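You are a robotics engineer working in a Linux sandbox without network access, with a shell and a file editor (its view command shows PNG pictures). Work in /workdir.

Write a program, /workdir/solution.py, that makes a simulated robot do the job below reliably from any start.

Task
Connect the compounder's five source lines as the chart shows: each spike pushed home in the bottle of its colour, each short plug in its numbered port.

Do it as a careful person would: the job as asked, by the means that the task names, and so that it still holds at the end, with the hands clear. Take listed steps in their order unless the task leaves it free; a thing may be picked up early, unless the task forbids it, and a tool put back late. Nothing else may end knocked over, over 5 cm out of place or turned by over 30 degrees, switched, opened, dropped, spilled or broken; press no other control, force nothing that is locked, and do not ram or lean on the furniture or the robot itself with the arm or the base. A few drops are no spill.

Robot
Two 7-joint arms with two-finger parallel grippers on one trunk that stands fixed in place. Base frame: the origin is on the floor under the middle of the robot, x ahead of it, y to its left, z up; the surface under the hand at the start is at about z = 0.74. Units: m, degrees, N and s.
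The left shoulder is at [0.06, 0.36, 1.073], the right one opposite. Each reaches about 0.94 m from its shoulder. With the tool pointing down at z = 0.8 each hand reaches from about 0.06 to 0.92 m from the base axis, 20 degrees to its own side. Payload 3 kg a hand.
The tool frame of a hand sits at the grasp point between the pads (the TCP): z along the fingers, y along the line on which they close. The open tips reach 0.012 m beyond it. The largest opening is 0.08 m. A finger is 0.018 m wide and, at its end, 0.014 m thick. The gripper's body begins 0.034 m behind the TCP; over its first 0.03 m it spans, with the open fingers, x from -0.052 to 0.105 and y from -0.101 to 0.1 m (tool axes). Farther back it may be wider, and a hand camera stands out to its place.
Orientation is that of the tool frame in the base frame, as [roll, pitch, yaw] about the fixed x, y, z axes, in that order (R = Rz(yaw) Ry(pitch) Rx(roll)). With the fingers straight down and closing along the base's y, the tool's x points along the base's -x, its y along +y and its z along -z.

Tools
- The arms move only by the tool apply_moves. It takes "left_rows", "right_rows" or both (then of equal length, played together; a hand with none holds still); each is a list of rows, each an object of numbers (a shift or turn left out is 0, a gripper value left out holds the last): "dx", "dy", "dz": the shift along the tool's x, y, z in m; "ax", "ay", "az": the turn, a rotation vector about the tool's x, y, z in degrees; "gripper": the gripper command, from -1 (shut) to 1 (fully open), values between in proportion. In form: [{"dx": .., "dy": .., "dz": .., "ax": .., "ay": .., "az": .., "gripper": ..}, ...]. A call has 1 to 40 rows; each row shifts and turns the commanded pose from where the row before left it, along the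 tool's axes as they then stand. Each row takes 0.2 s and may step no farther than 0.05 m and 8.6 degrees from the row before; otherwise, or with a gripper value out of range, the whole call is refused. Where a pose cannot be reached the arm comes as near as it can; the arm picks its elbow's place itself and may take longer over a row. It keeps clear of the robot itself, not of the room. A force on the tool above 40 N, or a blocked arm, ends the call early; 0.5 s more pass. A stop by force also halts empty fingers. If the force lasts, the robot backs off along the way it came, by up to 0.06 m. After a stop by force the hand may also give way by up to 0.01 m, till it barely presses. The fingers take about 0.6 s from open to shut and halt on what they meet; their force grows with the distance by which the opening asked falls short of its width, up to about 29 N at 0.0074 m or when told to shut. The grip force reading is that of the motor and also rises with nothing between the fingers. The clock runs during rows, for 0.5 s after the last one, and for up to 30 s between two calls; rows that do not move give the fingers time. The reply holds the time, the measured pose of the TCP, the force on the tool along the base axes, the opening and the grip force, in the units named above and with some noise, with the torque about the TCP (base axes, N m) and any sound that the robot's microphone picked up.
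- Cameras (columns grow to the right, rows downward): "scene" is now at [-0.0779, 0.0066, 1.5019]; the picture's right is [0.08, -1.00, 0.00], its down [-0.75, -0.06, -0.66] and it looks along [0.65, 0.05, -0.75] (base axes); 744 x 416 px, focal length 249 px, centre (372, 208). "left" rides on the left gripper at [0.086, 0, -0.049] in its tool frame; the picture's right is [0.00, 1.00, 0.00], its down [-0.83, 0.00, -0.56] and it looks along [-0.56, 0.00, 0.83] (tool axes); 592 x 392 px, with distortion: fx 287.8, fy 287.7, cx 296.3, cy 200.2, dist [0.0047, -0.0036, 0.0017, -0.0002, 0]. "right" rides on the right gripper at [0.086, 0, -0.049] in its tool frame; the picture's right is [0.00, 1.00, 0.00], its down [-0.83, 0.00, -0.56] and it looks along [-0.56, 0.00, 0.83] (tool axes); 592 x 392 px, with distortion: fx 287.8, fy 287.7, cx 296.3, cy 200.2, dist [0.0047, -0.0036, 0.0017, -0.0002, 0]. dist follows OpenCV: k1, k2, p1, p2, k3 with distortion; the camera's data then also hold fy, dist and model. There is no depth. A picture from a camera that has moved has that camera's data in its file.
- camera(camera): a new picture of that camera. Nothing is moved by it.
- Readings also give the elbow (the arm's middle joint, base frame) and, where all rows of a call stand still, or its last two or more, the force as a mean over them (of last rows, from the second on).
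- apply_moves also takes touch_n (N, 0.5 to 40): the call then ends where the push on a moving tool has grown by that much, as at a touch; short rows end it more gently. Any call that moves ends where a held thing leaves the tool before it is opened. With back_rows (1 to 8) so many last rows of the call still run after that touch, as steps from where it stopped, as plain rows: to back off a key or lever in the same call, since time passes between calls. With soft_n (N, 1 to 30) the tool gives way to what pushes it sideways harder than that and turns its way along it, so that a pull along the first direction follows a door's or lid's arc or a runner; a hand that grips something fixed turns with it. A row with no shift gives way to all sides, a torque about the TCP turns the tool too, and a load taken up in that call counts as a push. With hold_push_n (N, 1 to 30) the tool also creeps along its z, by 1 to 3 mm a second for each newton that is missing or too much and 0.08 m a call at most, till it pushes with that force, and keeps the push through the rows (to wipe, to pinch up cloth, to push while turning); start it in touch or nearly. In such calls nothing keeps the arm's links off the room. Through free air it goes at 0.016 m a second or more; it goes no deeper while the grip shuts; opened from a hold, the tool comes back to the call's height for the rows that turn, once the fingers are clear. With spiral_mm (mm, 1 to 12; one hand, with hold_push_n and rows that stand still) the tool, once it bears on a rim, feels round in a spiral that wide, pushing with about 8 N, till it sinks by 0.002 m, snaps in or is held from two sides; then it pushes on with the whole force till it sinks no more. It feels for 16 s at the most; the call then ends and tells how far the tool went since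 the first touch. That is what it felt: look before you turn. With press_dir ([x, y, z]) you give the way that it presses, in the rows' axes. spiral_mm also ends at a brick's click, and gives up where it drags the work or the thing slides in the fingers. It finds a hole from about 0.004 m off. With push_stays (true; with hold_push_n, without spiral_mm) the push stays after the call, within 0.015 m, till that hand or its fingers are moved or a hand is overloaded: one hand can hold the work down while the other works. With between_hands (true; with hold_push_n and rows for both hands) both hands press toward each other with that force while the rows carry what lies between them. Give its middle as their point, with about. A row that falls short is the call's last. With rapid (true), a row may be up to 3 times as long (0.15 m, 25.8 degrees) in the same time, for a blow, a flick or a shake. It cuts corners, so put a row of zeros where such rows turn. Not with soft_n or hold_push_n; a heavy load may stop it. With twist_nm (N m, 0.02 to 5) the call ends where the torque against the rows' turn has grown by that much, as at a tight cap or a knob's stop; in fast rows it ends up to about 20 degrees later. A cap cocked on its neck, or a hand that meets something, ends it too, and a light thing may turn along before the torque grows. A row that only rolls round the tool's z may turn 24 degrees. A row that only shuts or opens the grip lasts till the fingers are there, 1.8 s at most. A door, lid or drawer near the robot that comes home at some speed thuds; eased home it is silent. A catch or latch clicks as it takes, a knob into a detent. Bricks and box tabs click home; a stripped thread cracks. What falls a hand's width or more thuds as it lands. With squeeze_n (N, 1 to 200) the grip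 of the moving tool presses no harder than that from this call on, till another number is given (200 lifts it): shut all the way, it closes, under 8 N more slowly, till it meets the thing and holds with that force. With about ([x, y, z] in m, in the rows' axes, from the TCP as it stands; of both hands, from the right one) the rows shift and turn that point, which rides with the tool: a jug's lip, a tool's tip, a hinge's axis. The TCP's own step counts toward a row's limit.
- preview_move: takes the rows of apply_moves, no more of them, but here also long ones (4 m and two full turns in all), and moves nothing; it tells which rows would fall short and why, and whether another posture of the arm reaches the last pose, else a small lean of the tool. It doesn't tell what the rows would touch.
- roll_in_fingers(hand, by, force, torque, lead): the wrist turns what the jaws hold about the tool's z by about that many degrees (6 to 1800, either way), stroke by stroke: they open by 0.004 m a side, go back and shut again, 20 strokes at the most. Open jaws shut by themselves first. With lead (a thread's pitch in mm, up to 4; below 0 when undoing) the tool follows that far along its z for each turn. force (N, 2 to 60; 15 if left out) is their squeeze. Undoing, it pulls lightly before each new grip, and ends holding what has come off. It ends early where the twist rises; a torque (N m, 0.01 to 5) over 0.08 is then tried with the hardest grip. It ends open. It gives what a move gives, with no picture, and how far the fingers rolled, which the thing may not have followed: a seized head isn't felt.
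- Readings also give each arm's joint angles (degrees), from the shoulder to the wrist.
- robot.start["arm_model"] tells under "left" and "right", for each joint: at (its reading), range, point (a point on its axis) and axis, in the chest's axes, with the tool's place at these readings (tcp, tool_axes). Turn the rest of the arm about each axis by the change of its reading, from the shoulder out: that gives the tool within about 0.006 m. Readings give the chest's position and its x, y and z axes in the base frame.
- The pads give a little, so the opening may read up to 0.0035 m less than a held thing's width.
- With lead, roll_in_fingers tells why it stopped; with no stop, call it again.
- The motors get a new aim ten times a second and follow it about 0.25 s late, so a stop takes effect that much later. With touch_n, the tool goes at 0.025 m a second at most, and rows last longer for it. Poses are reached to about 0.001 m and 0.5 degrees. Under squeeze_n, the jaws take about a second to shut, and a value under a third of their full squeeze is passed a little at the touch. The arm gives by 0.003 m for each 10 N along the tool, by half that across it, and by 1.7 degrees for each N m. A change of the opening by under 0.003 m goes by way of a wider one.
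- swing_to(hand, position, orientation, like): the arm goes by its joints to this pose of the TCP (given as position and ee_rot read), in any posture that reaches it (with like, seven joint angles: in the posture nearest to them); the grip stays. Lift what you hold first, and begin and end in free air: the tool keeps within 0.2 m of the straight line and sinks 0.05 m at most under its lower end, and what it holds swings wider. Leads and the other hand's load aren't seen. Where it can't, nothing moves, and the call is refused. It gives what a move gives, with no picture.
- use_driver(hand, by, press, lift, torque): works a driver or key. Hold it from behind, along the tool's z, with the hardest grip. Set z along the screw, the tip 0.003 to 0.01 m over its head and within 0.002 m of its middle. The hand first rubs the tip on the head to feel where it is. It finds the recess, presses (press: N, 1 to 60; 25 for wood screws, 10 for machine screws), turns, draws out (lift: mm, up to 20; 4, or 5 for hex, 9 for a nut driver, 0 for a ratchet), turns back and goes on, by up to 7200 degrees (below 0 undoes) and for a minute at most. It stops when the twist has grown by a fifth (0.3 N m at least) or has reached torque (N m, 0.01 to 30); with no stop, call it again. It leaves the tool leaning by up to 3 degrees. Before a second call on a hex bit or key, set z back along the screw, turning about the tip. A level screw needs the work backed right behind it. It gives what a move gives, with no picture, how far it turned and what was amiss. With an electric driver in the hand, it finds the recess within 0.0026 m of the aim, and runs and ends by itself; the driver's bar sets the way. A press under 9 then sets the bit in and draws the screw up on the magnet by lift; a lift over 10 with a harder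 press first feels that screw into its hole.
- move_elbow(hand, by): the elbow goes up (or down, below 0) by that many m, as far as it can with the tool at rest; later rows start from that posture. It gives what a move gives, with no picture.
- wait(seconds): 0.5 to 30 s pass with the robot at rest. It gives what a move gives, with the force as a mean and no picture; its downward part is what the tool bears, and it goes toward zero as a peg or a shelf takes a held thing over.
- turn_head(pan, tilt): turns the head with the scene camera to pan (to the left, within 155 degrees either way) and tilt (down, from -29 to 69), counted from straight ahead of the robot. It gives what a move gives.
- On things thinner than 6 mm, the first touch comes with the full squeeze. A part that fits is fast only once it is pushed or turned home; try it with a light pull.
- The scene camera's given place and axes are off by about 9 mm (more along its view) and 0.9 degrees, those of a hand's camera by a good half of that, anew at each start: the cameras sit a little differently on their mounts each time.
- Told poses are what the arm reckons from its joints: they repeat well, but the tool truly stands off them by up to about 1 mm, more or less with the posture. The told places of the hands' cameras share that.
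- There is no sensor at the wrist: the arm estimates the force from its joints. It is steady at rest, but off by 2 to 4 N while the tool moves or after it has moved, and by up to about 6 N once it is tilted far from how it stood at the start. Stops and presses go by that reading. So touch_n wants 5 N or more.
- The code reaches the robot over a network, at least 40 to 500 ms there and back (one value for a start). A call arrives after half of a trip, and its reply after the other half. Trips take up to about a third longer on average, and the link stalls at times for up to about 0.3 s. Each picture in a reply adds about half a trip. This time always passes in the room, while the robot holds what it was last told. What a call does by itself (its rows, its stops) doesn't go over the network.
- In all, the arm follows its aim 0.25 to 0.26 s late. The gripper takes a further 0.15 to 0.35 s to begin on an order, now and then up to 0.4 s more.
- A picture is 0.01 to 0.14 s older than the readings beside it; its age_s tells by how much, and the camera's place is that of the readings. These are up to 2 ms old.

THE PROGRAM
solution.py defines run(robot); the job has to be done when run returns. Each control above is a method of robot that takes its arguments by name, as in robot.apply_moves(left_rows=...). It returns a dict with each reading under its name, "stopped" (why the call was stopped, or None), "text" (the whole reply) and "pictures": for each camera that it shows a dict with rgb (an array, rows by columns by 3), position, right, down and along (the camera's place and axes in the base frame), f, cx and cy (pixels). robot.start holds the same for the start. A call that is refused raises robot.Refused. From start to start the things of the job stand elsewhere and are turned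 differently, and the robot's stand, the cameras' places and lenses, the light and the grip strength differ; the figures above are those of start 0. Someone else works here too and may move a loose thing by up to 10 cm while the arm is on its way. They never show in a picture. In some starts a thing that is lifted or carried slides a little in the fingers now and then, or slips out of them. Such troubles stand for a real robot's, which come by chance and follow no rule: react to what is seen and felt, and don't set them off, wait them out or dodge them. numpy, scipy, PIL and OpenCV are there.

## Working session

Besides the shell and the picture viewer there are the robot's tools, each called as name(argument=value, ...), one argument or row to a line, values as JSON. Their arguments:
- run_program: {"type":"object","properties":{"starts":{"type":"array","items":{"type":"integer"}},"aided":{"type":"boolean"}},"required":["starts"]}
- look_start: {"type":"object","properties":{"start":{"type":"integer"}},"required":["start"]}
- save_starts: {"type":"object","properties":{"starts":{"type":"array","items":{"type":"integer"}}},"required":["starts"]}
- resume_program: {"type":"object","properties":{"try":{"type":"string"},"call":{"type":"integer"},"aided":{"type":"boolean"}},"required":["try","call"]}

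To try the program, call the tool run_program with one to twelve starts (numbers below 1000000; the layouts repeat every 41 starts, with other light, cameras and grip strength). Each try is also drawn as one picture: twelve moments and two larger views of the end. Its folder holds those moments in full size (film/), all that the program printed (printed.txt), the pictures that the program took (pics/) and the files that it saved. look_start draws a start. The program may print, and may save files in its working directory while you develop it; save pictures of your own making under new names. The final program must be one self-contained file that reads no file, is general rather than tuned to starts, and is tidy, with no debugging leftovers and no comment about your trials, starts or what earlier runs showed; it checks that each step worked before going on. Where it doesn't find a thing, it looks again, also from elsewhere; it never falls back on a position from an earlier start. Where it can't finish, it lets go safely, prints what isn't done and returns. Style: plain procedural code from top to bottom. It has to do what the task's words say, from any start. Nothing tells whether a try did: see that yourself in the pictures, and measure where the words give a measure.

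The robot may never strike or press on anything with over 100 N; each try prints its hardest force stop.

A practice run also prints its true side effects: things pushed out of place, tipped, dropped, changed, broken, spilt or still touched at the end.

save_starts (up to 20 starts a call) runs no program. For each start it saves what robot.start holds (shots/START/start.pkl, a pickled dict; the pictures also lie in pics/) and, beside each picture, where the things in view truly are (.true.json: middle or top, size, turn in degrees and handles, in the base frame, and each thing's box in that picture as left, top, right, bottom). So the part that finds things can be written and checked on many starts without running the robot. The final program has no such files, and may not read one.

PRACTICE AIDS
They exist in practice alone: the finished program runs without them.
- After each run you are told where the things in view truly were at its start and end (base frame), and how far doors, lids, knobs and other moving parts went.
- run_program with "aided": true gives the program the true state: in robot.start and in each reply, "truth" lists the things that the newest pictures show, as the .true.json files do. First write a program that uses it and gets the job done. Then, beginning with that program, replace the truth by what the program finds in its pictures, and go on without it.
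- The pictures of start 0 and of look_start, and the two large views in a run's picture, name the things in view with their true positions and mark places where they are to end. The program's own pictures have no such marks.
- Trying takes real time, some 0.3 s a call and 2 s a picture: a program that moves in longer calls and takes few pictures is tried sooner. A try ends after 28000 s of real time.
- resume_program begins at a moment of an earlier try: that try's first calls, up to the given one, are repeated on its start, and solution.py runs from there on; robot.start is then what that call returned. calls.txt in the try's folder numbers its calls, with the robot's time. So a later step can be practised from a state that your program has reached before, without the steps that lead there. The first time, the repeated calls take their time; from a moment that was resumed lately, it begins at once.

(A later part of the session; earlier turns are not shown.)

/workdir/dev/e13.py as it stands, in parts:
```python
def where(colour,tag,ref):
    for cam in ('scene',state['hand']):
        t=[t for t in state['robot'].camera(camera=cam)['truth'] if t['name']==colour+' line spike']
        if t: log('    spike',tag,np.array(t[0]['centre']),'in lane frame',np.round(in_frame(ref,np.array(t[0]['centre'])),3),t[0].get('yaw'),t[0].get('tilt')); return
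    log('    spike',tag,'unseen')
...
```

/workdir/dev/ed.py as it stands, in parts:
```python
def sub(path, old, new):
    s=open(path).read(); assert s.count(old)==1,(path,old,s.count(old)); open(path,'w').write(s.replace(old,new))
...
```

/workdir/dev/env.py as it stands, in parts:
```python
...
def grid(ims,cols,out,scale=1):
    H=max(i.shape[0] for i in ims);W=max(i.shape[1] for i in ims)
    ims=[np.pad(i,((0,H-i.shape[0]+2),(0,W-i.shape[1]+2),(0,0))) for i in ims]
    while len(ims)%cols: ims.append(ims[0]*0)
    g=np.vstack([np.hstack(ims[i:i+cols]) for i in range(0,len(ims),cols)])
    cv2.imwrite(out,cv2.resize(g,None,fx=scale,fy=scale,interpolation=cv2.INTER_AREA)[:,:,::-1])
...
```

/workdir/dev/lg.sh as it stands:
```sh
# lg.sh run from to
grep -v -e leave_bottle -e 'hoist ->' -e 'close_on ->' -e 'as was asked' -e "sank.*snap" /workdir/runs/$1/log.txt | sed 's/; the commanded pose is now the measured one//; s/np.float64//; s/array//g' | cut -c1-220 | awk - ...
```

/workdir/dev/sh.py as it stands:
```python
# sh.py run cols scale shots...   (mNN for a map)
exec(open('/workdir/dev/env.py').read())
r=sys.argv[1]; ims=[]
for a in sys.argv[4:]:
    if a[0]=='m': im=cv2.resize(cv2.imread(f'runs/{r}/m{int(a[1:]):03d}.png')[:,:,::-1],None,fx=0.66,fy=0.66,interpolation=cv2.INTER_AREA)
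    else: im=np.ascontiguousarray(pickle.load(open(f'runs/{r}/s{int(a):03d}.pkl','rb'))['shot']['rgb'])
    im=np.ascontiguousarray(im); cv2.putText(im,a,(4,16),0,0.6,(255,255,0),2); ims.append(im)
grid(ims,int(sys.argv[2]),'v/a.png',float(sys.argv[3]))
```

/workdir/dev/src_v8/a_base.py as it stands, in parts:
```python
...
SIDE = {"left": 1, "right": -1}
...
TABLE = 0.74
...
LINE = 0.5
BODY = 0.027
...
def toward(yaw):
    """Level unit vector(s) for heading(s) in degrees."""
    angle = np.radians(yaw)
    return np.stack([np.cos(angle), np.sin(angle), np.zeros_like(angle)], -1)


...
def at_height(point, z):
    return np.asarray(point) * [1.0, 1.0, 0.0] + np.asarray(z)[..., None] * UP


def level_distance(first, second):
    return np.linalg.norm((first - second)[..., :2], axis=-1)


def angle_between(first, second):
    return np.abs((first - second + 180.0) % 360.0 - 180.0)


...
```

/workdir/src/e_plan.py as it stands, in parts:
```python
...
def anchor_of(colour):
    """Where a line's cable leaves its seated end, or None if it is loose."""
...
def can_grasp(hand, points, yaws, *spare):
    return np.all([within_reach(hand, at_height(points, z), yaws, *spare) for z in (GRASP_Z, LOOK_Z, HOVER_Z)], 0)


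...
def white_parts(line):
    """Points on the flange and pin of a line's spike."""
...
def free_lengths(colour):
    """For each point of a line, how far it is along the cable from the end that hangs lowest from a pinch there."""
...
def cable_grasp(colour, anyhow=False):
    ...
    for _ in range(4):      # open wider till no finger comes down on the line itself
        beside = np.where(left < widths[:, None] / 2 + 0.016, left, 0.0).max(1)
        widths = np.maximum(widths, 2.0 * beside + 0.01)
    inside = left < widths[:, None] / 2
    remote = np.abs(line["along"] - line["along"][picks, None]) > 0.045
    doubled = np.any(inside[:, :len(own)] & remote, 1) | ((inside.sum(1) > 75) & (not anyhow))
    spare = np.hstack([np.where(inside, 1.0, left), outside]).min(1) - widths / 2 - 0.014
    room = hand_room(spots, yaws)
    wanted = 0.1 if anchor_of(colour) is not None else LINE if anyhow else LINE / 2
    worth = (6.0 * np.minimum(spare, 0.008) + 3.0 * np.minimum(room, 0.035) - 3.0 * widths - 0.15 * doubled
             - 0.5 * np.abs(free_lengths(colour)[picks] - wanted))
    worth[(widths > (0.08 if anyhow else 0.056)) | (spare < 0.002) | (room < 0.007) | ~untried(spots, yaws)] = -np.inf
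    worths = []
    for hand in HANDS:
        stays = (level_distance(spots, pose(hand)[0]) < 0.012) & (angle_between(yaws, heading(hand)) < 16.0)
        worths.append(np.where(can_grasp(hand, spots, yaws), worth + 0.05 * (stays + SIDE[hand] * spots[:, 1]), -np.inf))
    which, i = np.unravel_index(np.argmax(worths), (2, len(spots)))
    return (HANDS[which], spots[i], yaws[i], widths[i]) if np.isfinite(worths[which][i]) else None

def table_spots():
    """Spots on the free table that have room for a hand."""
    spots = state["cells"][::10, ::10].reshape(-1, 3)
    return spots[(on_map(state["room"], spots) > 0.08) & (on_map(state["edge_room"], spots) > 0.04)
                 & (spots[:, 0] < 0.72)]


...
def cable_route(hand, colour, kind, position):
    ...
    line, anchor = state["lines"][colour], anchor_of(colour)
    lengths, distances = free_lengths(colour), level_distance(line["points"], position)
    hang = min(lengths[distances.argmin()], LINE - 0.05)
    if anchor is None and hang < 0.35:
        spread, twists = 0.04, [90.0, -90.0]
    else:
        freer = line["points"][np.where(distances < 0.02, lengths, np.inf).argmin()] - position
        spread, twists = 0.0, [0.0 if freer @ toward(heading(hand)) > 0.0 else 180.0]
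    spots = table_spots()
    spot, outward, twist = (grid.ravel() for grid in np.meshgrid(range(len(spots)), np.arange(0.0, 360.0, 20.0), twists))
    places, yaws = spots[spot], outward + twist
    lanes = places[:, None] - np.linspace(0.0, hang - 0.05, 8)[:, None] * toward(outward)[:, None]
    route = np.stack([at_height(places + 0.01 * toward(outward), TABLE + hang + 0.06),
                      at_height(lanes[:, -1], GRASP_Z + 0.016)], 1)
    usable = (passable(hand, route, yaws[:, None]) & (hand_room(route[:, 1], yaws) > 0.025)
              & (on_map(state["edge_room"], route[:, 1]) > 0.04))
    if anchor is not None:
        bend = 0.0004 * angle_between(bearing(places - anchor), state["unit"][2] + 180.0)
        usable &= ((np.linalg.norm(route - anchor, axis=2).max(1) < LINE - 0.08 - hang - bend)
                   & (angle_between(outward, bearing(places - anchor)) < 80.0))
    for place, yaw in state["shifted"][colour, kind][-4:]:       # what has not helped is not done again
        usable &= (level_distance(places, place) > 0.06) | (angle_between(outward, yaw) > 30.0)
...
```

```bash
cd /workdir; for r in 37 39 62; do echo "=== $r"; sh dev/lg.sh 046_start$r 0 2000 | grep -v -e housing -e depth -e pivot -e closed -e elbow -e check_seats -e survey_table -e tidy_up -e SETBACK -e " route " | cut -c1-170; done
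```

```text
=== 37
(1) (2) (3) (4) (5) (6) (7) (8) (9) (10) (11) (12) (13) (14) (15) [58] work_on blue plug
(16) [66]    grasp right [ 0.7047 -0.4198] -34 0.023 
[102]    pushed blue plug [-0.0003  0.0003 -0.001 ] ['heard: snap'] 5
(18) (19) [111]    landed [-0.038  0.014] -13 graspable
[111] work_on green plug
(20) [119]    grasp right [ 0.7274 -0.2802] -14 0.023 
[152]    pushed green plug [-0.0009  0.0006 -0.0003] ['heard: snap'] 5
(22) (23) [161]    landed [-0.046  0.018] 18 graspable
[161] work_on red plug
(24) [165]    grasp right [ 0.5941 -0.3324] -12 0.023 
[204]    pushed red plug [ 0.0009  0.0007 -0.0047] ['heard: snap'] 15
(26) (27) [212]    landed [0.007 0.031] 0 graspable
[212] work_on yellow plug
[212] shift_line yellow plug
(28) [223]    grasp left [0.5376 0.2183] 285 0.022 
[232]    cable_route -> (([0.485 , 0.3487, 1.078 ]), ([0.366 , 0.1426, 0.77  ]), (-30.0))
(29) [248] work_on yellow plug
(30) [253]    grasp left [0.4996 0.3069] 58 0.023 
[285]    pushed yellow plug [ 0.0008  0.0011 -0.0009] ['heard: snap'] 5
(32) (33) [294]    landed [-0.037 -0.058] -24 NOT graspable
[294] work_on purple plug
[294] free_line purple
(34) [303]    grasp left [0.5175 0.1637] 300 0.023 
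[311]    freeing_goal -> [0.3965 0.167  0.784 ]
[326] work_on purple plug
[326] shift_line purple plug
(37) [335]    grasp left [0.4031 0.1455] 135 0.022 
[344]    cable_route -> (([0.4617, 0.2302, 1.0655]), ([0.4226, 0.4523, 0.77  ]), (190.0))
(38) (39) [366] work_on purple plug
(40) [381]    grasp left [0.5031 0.278 ] -98 0.023 
[409]    pushed purple plug [-0.0022  0.0011  0.0006] ['heard: snap'] 5
(42) (43) [417]    landed [-0.003  0.006] -22 graspable
[417] work_on purple spike
(44) [432]    grasp right [0.404 0.269] 82 0.025  risk 0.0
[457]    ! row 3 (right hand): it sank and bears again, or is held from two sides [] [ 0.7256 -0.1197  0.887 ] [-1.4, 1.6, -5.4]
[459]    !  ['heard: snap'] [ 0.7283 -0.1198  0.881 ] [-7.6, -0.7, 21.1]
[461]    pushed purple spike [-0.0037  0.      0.0015] ['heard: snap'] 8
(47) [489] work_on yellow spike
[489] shift_line yellow spike
(48) [493]    grasp right [ 0.4006 -0.1326] 60 0.022 
[501]    cable_route -> (([0.4523, 0.1736, 0.8922]), ([0.4923, 0.2071, 0.77  ]), (400.0))
(49) (50) [517] work_on red spike
(51) [531]    grasp left [ 0.3255 -0.2093] -106 0.025  risk 0.0
[561]    pushed red spike [-0.0004 -0.0006  0.0012] ['heard: snap'] 6
(54) [590] work_on green spike
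(55) [610]    grasp right [0.3335 0.2257] 106 0.025  risk 0.0
[627]   FAIL in work_on Setback the green spike has turned in the fingers [ 0.6159 -0.0592  0.9462] [  84.    32.7  -46.2  127.7 -127.5   54.7   -6.4] 0.0139
(59) (60) (61) (62) [696] work_on yellow spike
(63) [708]    grasp right [0.4287 0.2726] 132 0.025  risk 1.0
[735]    pushed yellow spike [-0.0012 -0.0001 -0.0003] ['heard: snap'] 5
(66) [761] work_on blue spike
(67) [770]    grasp right [0.3114 0.1036] 104 0.025  risk 0.0
[796]    pushed blue spike [0.0004 0.0001 0.0012] ['heard: snap'] 5
(70) [823] work_on green spike
[823] shift_line green spike
(71) [838]    grasp left [0.4757 0.0498] 315 0.022 
[848]   FAIL in cable_route Setback there is no free place for the green line [0.4753 0.0502 0.7538] [ 17.2  32.8  16.  129.9 -25.8  20.1  10.3] 0.0031
(73) (74) (75) (76) [874] work_on green spike
[874] shift_line green spike
(77) (78) [901]    grasp left [0.4103 0.0262] 135 0.022 
[909]    cable_route -> (([0.3923, 0.0264, 0.9398]), ([ 0.4688, -0.0377,  0.77  ]), (140.0))
[912]    !  ['heard: pop'] [0.3913 0.0256 0.9398] [-0.3, 0.9, 0.4]
[926]    !  ['heard: thud'] [ 0.4519 -0.0044  1.0529] [-0.1, 0.6, -1.2]
[928]    NOT SEEN seated green plug
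(81) [929]    NOT SEEN seated green plug
(82) [931]    NOT SEEN seated green plug
(85) (86) [951] work_on green plug
(87) [960]    grasp right [ 0.4215 -0.0465] -176 0.023 
[968]    ! row 9 (right hand): the held thing left the tool [] [ 0.419  -0.0459  0.9242] [1.3, 0.4, -1.6]
[968]   FAIL in work_on Setback the right hand was stopped on its way [ 0.419  -0.0459  0.9242] [  23.4    1.6   17.7  141.3   -1.    36.9 -141.5] 0.0
(91) (92) [996] work_on green plug
(93) [1009]    grasp right [ 0.4546 -0.0596] -166 0.023 
[1039]    ! row 3 (right hand): it sank and bears again, or is held from two sides [] [0.5996 0.0558 0.7822] [-1.8, -0.8, -2.4]
[1044]   FAIL in work_on Setback the green plug did not go in [0.6023 0.0562 0.7818] [-102.2  -65.2  127.5   87.6   57.9   59.7   11. ] 0.0122
(96) (97) (98) (99) [1084] work_on green plug
[1084] shift_line green plug
(103) [1151]    grasp left [0.4    0.0205] 150 0.022 
[1159]    cable_route -> (([0.395 , 0.0287, 1.1698]), ([ 0.5599, -0.2569,  0.77  ]), (120.0))
(104) (105) [1186] work_on green plug
[1186] shift_line green plug
(106) (107) (108) [1219]   FAIL in shift_line Setback the green cable cannot be pinched where it lies [ 0.5224 -0.0197  0.8653] [ 34.   21.9   2.3 122.2  -1.2  35.9  36.8
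[1239]    !  ['heard: thud'] [0.7024 0.3108 1.0518] [0.1, 1.2, -0.7]
(112) (113) [1243] work_on green plug
[1243] shift_line green plug
(114) (115) (116) (117) [1270]   FAIL in shift_line Setback the green cable cannot be pinched where it lies [0.5062 0.516  0.8656] [ -6.3   9.3 -12.5 142.7   4.9  28.3  -
(119) (120) (121) (122) [1294] work_on green plug
[1294] shift_line green plug
(123) [1303]    grasp left [0.48   0.5233] 0 0.022 
[1311]    cable_route -> (([0.485 , 0.3487, 1.1433]), ([0.3334, 0.086 , 0.77  ]), (-30.0))
(124) (125) [1332] work_on green plug
(126) [1338]    grasp left [0.4097 0.1935] 72 0.023 
[1372]    ! row 3 (left hand): it sank and bears again, or is held from two sides [] [0.6003 0.0565 0.7747] [-2.1, 0.3, -0.4]
[1374]    !  ['heard: snap'] [0.6019 0.0562 0.7751] [-24.0, 5.4, 7.4]
[1376]    pushed green plug [-0.0011  0.0005  0.0024] ['heard: snap'] 11
(128) [1381]    landed [-0.083 -0.012] -12 graspable
[1381] work_on green spike
(129) [1398]    grasp right [0.3851 0.2379] 92 0.025  risk 0.0
[1425]    pushed green spike [-0.0017 -0.0002 -0.0006] ['heard: snap'] 6
=== 39
(9) (10) (11) (12) (13) (14) (15) [66] work_on blue plug
(16) [75]    grasp right [ 0.6262 -0.3035] 10 0.023 
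[106]    pushed blue plug [-0.0012 -0.0002 -0.0003] ['heard: snap'] 5
(18) (19) [114]    landed [-0.007 -0.004] -2 graspable
[114] work_on yellow plug
[114] shift_line yellow plug
(20) [123]    grasp left [0.6077 0.4341] 75 0.022 
[132]    cable_route -> (([0.4417, 0.5298, 1.0732]), ([0.4012, 0.3002, 0.77  ]), (-10.0))
(21) (22) [152] work_on yellow plug
(23) [158]    grasp left [0.4121 0.5122] 78 0.023 
[190]    pushed yellow plug [ 0.0019  0.0003 -0.0013] ['heard: snap'] 5
(25) (26) [199]    landed [-0.029 -0.011] 4 graspable
[199] work_on green plug
[199] shift_line green plug
(27) [210]    grasp right [ 0.5328 -0.1092] 0 0.022 
[220]    cable_route -> (([ 0.71  , -0.34  ,  1.1281]), ([ 0.4219, -0.34  ,  0.77  ]), (-90.0))
(28) (29) [244] work_on green plug
[244] shift_line green plug
(30) [249]    grasp right [ 0.4311 -0.2675] 30 0.022 
[257]    cable_route -> (([ 0.3983, -0.0698,  1.0622]), ([0.4369, 0.149 , 0.77  ]), (350.0))
(31) (32) [277] work_on green plug
(33) [291]    grasp left [ 0.3753 -0.0337] -92 0.023 
[323]    pushed green plug [ 0.0011  0.0005 -0.0004] ['heard: snap'] 5
(35) (36) [330]    landed [ 0.023 -0.007] 16 graspable
[330] work_on red plug
[330] shift_line red plug
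(37) [344]    grasp right [ 0.5612 -0.2212] 90 0.022 
[353]    cable_route -> (([ 0.6294, -0.2366,  1.0631]), ([ 0.4198, -0.3129,  0.77  ]), (110.0))
(38) [372] work_on red plug
(39) [376]    grasp right [ 0.6281 -0.2766] 18 0.023 
[406]    pushed red plug [-0.0007  0.0002 -0.0006] ['heard: snap'] 5
(41) (42) [414]    landed [ 0.002 -0.046] -25 graspable
[414] work_on purple plug
[414] shift_line purple plug
(43) [424]    grasp left [0.5337 0.3745] 285 0.022 
[433]    cable_route -> (([0.505 , 0.4113, 1.0644]), ([0.3928, 0.6057, 0.77  ]), (210.0))
(44) (45) [456] work_on purple plug
(46) [462]    grasp left [0.4431 0.4134] -60 0.023 
[494]    pushed purple plug [ 0.0003  0.0005 -0.0002] ['heard: snap'] 5
(48) (49) [512]    landed [-0.025 -0.019] 15 NOT graspable
[512] work_on purple spike
[512] shift_line purple spike
(50) [523]    grasp left [0.3539 0.036 ] 120 0.022 
[532]   FAIL in cable_route Setback there is no free place for the purple line [0.354  0.0364 0.7533] [  41.9   24.6    3.9  146.2   -9.1    9.2 -185.4] 0.0029
(52) (53) (54) (55) [570] work_on purple spike
[570] shift_line purple spike
(56) [587]    grasp left [0.3608 0.0525] 120 0.022 
[596]    cable_route -> (([0.395 , 0.0487, 0.9602]), ([ 0.4551, -0.0554,  0.77  ]), (120.0))
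(57) [614] work_on green spike
(58) [634]    grasp right [0.389  0.3371] 68 0.025  risk 0.0
[659]    ! row 3 (right hand): it sank and bears again, or is held from two sides [] [0.7085 0.0885 0.8856] [-1.9, -1.9, 2.0]
[663]    !  ['heard: snap'] [0.7109 0.0894 0.8794] [-5.6, -6.0, 27.5]
[665]    pushed green spike [-0.0051 -0.001   0.0017] ['heard: snap'] 9
(61) [692] work_on yellow spike
(62) [708]    grasp left [ 0.3007 -0.0247] -112 0.025  risk 0.0
[739]    pushed yellow spike [-0.0005 -0.0003  0.0009] ['heard: snap'] 6
(65) [766] work_on purple spike
(66) [782]    grasp right [0.3992 0.0395] 116 0.025  risk 0.0
[812]    pushed purple spike [ 0.0006 -0.0002 -0.0021] ['heard: snap'] 5
(69) [838] work_on red spike
(70) [856]    grasp left [ 0.256  -0.1332] -136 0.025  risk 0.0
[886]    pushed red spike [ 0.0001 -0.0006 -0.0007] ['heard: snap'] 6
(73) [914] work_on blue spike
(74) [924]    grasp left [ 0.3224 -0.2457] -142 0.025  risk 0.0
[955]    pushed blue spike [ 0.0011 -0.0003  0.0002] ['heard: snap'] 7
=== 62
(9) (10) (11) (12) (13) (14) (15) [70] work_on blue plug
[70] shift_line blue plug
(16) [79]    grasp right [ 0.6005 -0.3574] 15 0.022 
[90]    cable_route -> (([ 0.5017, -0.2498,  1.1402]), ([0.4496, 0.0458, 0.77  ]), (370.0))
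(17) (18) [114] work_on blue plug
(19) [122]    grasp right [ 0.4583 -0.1852] -78 0.023 
[157]    pushed blue plug [ 0.0007 -0.0003 -0.0013] ['heard: snap'] 6
(21) [163]    landed [-0.01  -0.009] -3 graspable
[163] work_on yellow plug
[163] shift_line yellow plug
(22) [179]    grasp left [0.5436 0.4383] 105 0.022 
[189]    cable_route -> (([0.5017, 0.4102, 1.0651]), ([0.4627, 0.6318, 0.77  ]), (370.0))
(23) [208] work_on yellow plug
(24) [215]    grasp left [0.4472 0.4308] -80 0.023 
[253]    pushed yellow plug [ 0.0014 -0.0014 -0.0027] ['heard: snap'] 8
(26) (27) [262]    landed [-0.033 -0.04 ] -11 graspable
[262] work_on green plug
[262] shift_line green plug
(28) [273]    grasp right [ 0.6211 -0.1988] 300 0.022 
[284]    cable_route -> (([ 0.5017, -0.2498,  1.0645]), ([ 0.4628, -0.0288,  0.77  ]), (370.0))
(29) (30) [306] work_on green plug
(31) [322]    grasp left [ 0.5366 -0.2209] -78 0.023 
[357]    pushed green plug [ 0.0015 -0.0012 -0.0006] ['heard: snap'] 5
(34) [376]    landed [-0.03  -0.062] 3 NOT graspable
[376] work_on red plug
[376] shift_line red plug
(35) [388]    grasp right [ 0.6775 -0.2329] 120 0.022 
[398]    cable_route -> (([ 0.6894, -0.2366,  1.0649]), ([ 0.4781, -0.3135,  0.77  ]), (110.0))
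(36) [417] work_on red plug
(37) [423]    grasp right [ 0.6763 -0.3146] 18 0.023 
[458]    pushed red plug [-0.0004 -0.     -0.0008] ['heard: snap'] 6
(39) (40) [467]    landed [ 0.031 -0.06 ] -23 graspable
[467] work_on purple plug
[467] shift_line purple plug
(41) [479]    grasp left [0.6265 0.3765] 285 0.022 
[490]    cable_route -> (([0.6077, 0.4864, 1.0661]), ([0.4344, 0.3411, 0.77  ]), (-50.0))
(42) [508] work_on purple plug
(43) [513]    grasp left [0.6213 0.4198] 38 0.023 
[548]    pushed purple plug [-0.0007 -0.0012 -0.0004] ['heard: snap'] 7
(45) (46) [558]    landed [-0.005 -0.032] -9 graspable
[558] work_on purple spike
(47) [571]    grasp right [0.422  0.3201] 94 0.025  risk 0.0
[603]    pushed purple spike [-0.0025  0.0002 -0.0001] ['heard: snap'] 6
(50) [630] work_on red spike
(51) [649]    grasp left [ 0.5744 -0.1947] -84 0.025  risk 0.0
[680]    pushed red spike [-0.      0.0014  0.001 ] ['heard: snap'] 6
(54) [709] work_on yellow spike
(55) [716]    grasp left [0.3695 0.0545] -120 0.025  risk 0.0
[749]    pushed yellow spike [0.001  0.001  0.0009] ['heard: snap'] 6
(58) [779] work_on green spike
[779] shift_line green spike
(59) [784]    grasp left [0.4866 0.0315] 300 0.022 
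[795]   FAIL in cable_route Setback there is no free place for the green line [0.486  0.031  0.7536] [ 36.7  33.    0.8 127.1  -1.2  19.7 -21.3] 0.0027
(63) (64) [831] work_on green spike
[831] shift_line green spike
(65) [838]    grasp right [ 0.5093 -0.036 ] 90 0.022 
[848]    cable_route -> (([0.4306, 0.0366, 0.9023]), ([0.4891, 0.0579, 0.77  ]), (380.0))
(66) [862] work_on blue spike
(67) [881]    grasp left [ 0.388  -0.2036] -112 0.025  risk 0.0
[913]    pushed blue spike [ 0.0008  0.0015 -0.0004] ['heard: snap'] 6
(70) [941] work_on green spike
(71) [948]    grasp left [ 0.4389 -0.0022] -102 0.025  risk 0.0
[980]    pushed green spike [ 0.0018  0.0012 -0.0001] ['heard: snap'] 5
```

```bash
cd /workdir; python dev/sh.py 046_start37 3 1.0 71 m71 78; cp v/a.png v/b.png; python - <<'EOF'
exec(open('/workdir/dev/env.py').read())
ims=[]
for r,n in (('046_start37',71),('046_start37',78),('046_start39',50),('046_start39',56),('046_start62',59),('046_start62',65)):
    m=cv2.imread(f'runs/{r}/m{n:03d}.png')[:,:,::-1][170:470,270:640]
    ims.append(np.ascontiguousarray(cv2.resize(m,None,fx=1.4,fy=1.4)))
grid(ims,3,'v/a.png',1.0)
EOF
```

```text
(no output)
```

View /workdir/v/a.png

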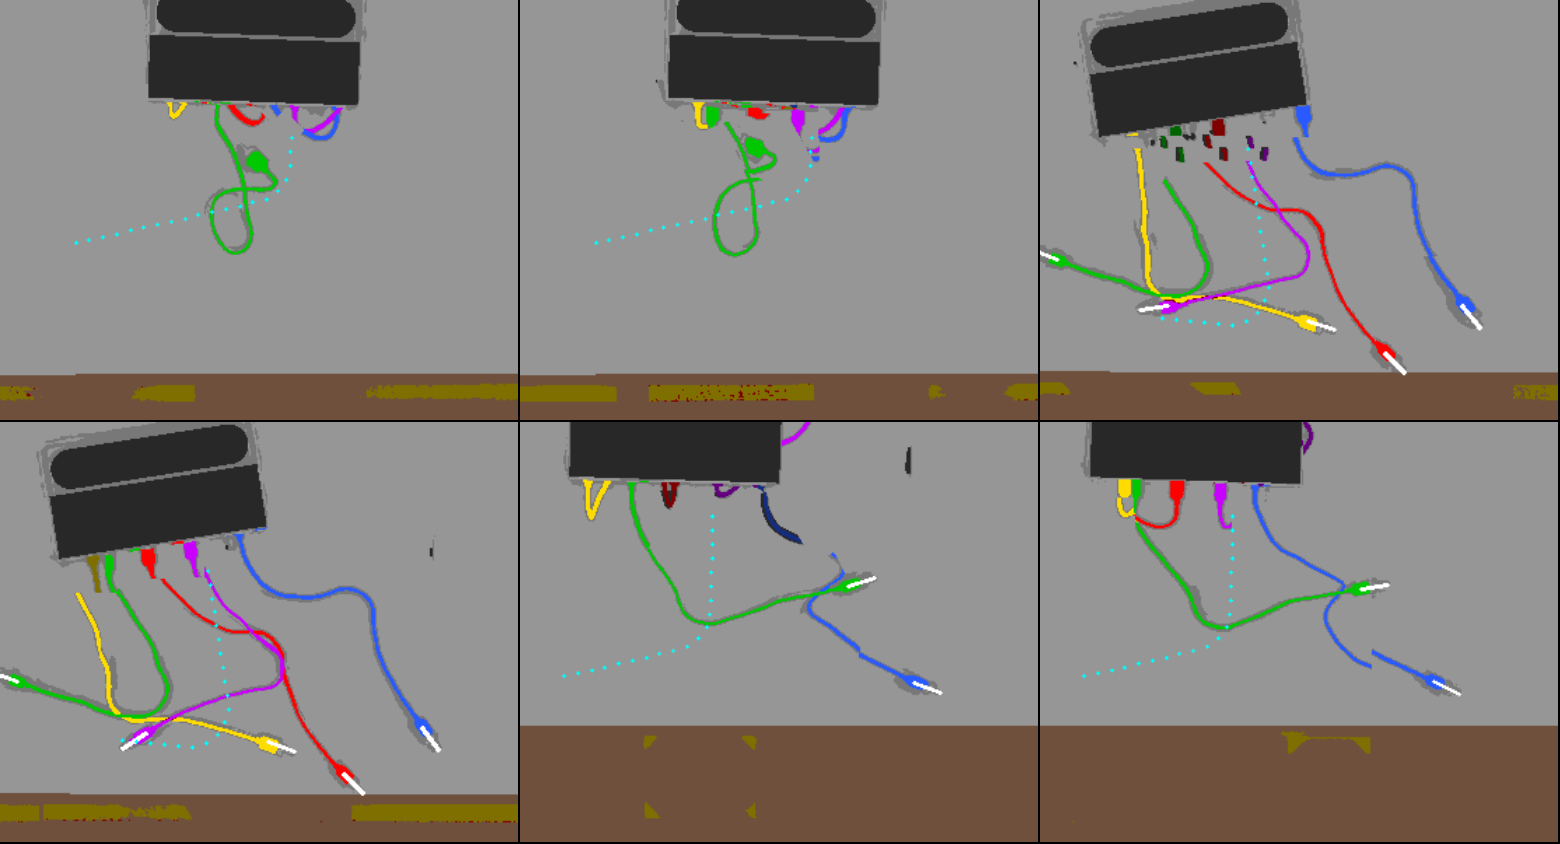

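```bash
cd /workdir; cat > /tmp/p.py <<'EOF'
exec(open('/workdir/dev/ed.py').read())
sub('src/e_plan.py','''    spots = table_spots()
    spot, outward, twist = (grid.ravel() for grid in np.meshgrid(range(len(spots)), np.arange(0.0, 360.0, 20.0), twists))
    places, yaws = spots[spot], outward + twist
    lanes = places[:, None] - np.linspace(0.0, hang - 0.05, 8)[:, None] * toward(outward)[:, None]
    route = np.stack([at_height(places + 0.01 * toward(outward), TABLE + hang + 0.06),
''','''    lifted = hang if anchor is None else min(hang, 0.13)        # a seated end leaves no cable for a higher lift
    spots, directions = table_spots(), np.arange(0.0, 360.0, 20.0)
    spot, outward, twist = (grid.ravel() for grid in np.meshgrid(range(len(spots)), directions, twists))
    places, yaws = spots[spot], outward + twist
    lanes = places[:, None] - np.linspace(0.0, lifted - 0.05, 8)[:, None] * toward(outward)[:, None]
    route = np.stack([at_height(places + 0.01 * toward(outward), TABLE + lifted + 0.06),
''')
sub('src/e_plan.py','''    wanted = 0.1 if anchor_of(colour) is not None else LINE if anyhow else LINE / 2
''','''    wanted, weight = (0.1, 1.0) if anchor_of(colour) is not None else (LINE if anyhow else LINE / 2, 0.5)
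''')
sub('src/e_plan.py','- 0.5 * np.abs(free_lengths(colour)[picks] - wanted))','- weight * np.abs(free_lengths(colour)[picks] - wanted))')
EOF
python /tmp/p.py; awk 'length>120{print FILENAME": "FNR": "$0}' src/*.py
```

```text
src/d_map.py: 100:     half_width = np.select([ahead > BODY / 2, ahead > -BODY / 2, ahead > -BODY / 2 - 0.008], [-1.0, 0.008, 0.0035], 0.002)
src/e_plan.py: 96:     return np.vstack([[[-1.0, 0.0, TABLE]]] + [line["points"] for line in lines] + [white_parts(line) for line in lines])
src/e_plan.py: 191:         worths.append(np.where(can_grasp(hand, spots, yaws), worth + 0.05 * (stays + SIDE[hand] * spots[:, 1]), -np.inf))
src/f_work.py: 23:         if grasp and grasp[0] == hand and level_distance(grasp[1], point) < 0.015 and angle_between(grasp[2], yaw) < 20.0:
```

```bash
cd /workdir; cat > /tmp/p.py <<'EOF'
exec(open('/workdir/dev/ed.py').read())
sub('src/d_map.py','''    half_width = np.select([ahead > BODY / 2, ahead > -BODY / 2, ahead > -BODY / 2 - 0.008], [-1.0, 0.008, 0.0035], 0.002)
''','''    half_width = np.select([ahead > BODY / 2, ahead > -BODY / 2, ahead > -BODY / 2 - 0.008],
                           [-1.0, 0.008, 0.0035], 0.002)
''')
sub('src/e_plan.py','''    return np.vstack([[[-1.0, 0.0, TABLE]]] + [line["points"] for line in lines] + [white_parts(line) for line in lines])
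''','''    return np.vstack([[-1.0, 0.0, TABLE], *(line["points"] for line in lines), *map(white_parts, lines)])
''')
sub('src/e_plan.py','''        worths.append(np.where(can_grasp(hand, spots, yaws), worth + 0.05 * (stays + SIDE[hand] * spots[:, 1]), -np.inf))
''','''        handy = 0.05 * (stays + SIDE[hand] * spots[:, 1])
        worths.append(np.where(can_grasp(hand, spots, yaws), worth + handy, -np.inf))
''')
sub('src/f_work.py','''        if grasp and grasp[0] == hand and level_distance(grasp[1], point) < 0.015 and angle_between(grasp[2], yaw) < 20.0:
''','''        if (grasp and grasp[0] == hand and level_distance(grasp[1], point) < 0.015
                and angle_between(grasp[2], yaw) < 20.0):
''')
EOF
python /tmp/p.py; echo "traced('pull_from_under')" >> dev/dbg.py; sh dev/build.sh; cat dev/g1.py dev/z5.py dev/lg.sh
```

```text
exec(open('/workdir/dev/env.py').read())
init(0); state['bottles']=['red','yellow','blue','green','purple']
def profile(shot,colour,radius,heights,half):
    cap=cap_of(colour); facing=bearing(camera_pose(shot)[0]-cap)
    ring=cap+radius*toward(facing+np.linspace(-half,half,15))
    return colour_at(shot,colour,ring[:,None]+heights[:,None]*UP)
def flange_gap(shot,colour,show=None):
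    z=np.arange(-0.025,0.02,0.00025); out=[]
    for radius,lo,hi in ((0.008,0.001,0.013),(0.014,-0.018,-0.006)):
        p=profile(shot,colour,radius,z,45.0)
        g=np.median(ndimage.gaussian_filter1d(p,3.0,axis=1,order=1),0)
        g[(z<lo)|(z>hi)]=-1
        out+= [z[g.argmax()],g.max()/np.percentile(p,90)]
        if show is not None: show.append(p)
    return out
if __name__=='__main__':
  ims=[]
  for r in sorted(glob.glob('runs/046*')+glob.glob('runs/037*')):
    if sum('pushed' in l and 'spike' in l for l in open(r+'/log.txt'))<5: continue
    f=sorted(glob.glob(f'{r}/s*.pkl'))[-1]; d=load(f)
    if pose(d['shot']['camera'])[0][2]<0.9 or len(d['seated'])<10: continue
    sh=[]; o=[flange_gap(d['shot'],c,sh) for c in state['bottles']]
    print(r[5:],' | '.join('%5.1f %5.1f %5.1f (%.2f %.2f)'%(a*1e3,c*1e3,(a-c)*1e3,b,e) for a,b,c,e in o))
  for n in (2,5,7,8,17):
    d=load(f'runs/051_start39/s{n:03d}.pkl'); a,b,c,e=flange_gap(d['shot'],'green'); print(n,'%5.1f %5.1f %5.1f (%.2f %.2f)'%(a*1e3,c*1e3,(a-c)*1e3,b,e))
exec(open('/workdir/dev/env.py').read())
import glob
ims=[]
for r in sorted(sum([glob.glob(f'runs/{p}') for p in sys.argv[1:]],[])):
    try:
        if sum('pushed' in l and 'spike' in l for l in open(r+'/log.txt'))<5: continue
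    except: continue
    f=sorted(glob.glob(f'{r}/s*.pkl'))[-1]
    d=pickle.load(open(f,'rb')); shot=d['shot']; state['mount']=d['mount']; state['unit']=d['unit']
    side,z=np.meshgrid(np.arange(0.14,-0.14,-0.0004),np.arange(CAP_Z+0.04,CAP_Z-0.025,-0.0004))
    im=cv2.remap(np.asarray(shot['rgb']),project(shot,on_unit(BOTTLE_DEPTH,side,z)).astype(np.float32),None,cv2.INTER_CUBIC)
    im=np.ascontiguousarray(im); cv2.putText(im,r[5:],(4,16),0,0.6,(255,255,0),2); ims.append(im)
grid(ims,2 if len(ims)<16 else 3,'v/a.png',1.0 if len(ims)<16 else 0.9)
# lg.sh run from to
grep -v -e leave_bottle -e 'hoist ->' -e 'close_on ->' -e 'as was asked' -e "sank.*snap" /workdir/runs/$1/log.txt | sed 's/; the commanded pose is now the measured one//; s/np.float64//; s/array//g' | cut -c1-220 | awk -F'[][]' -v a=${2:-0} -v b=${3:-99999} '$2>=a && $2<=b' | awk '/   shot/{printf "(%s) ",$3; next}{print}'
```

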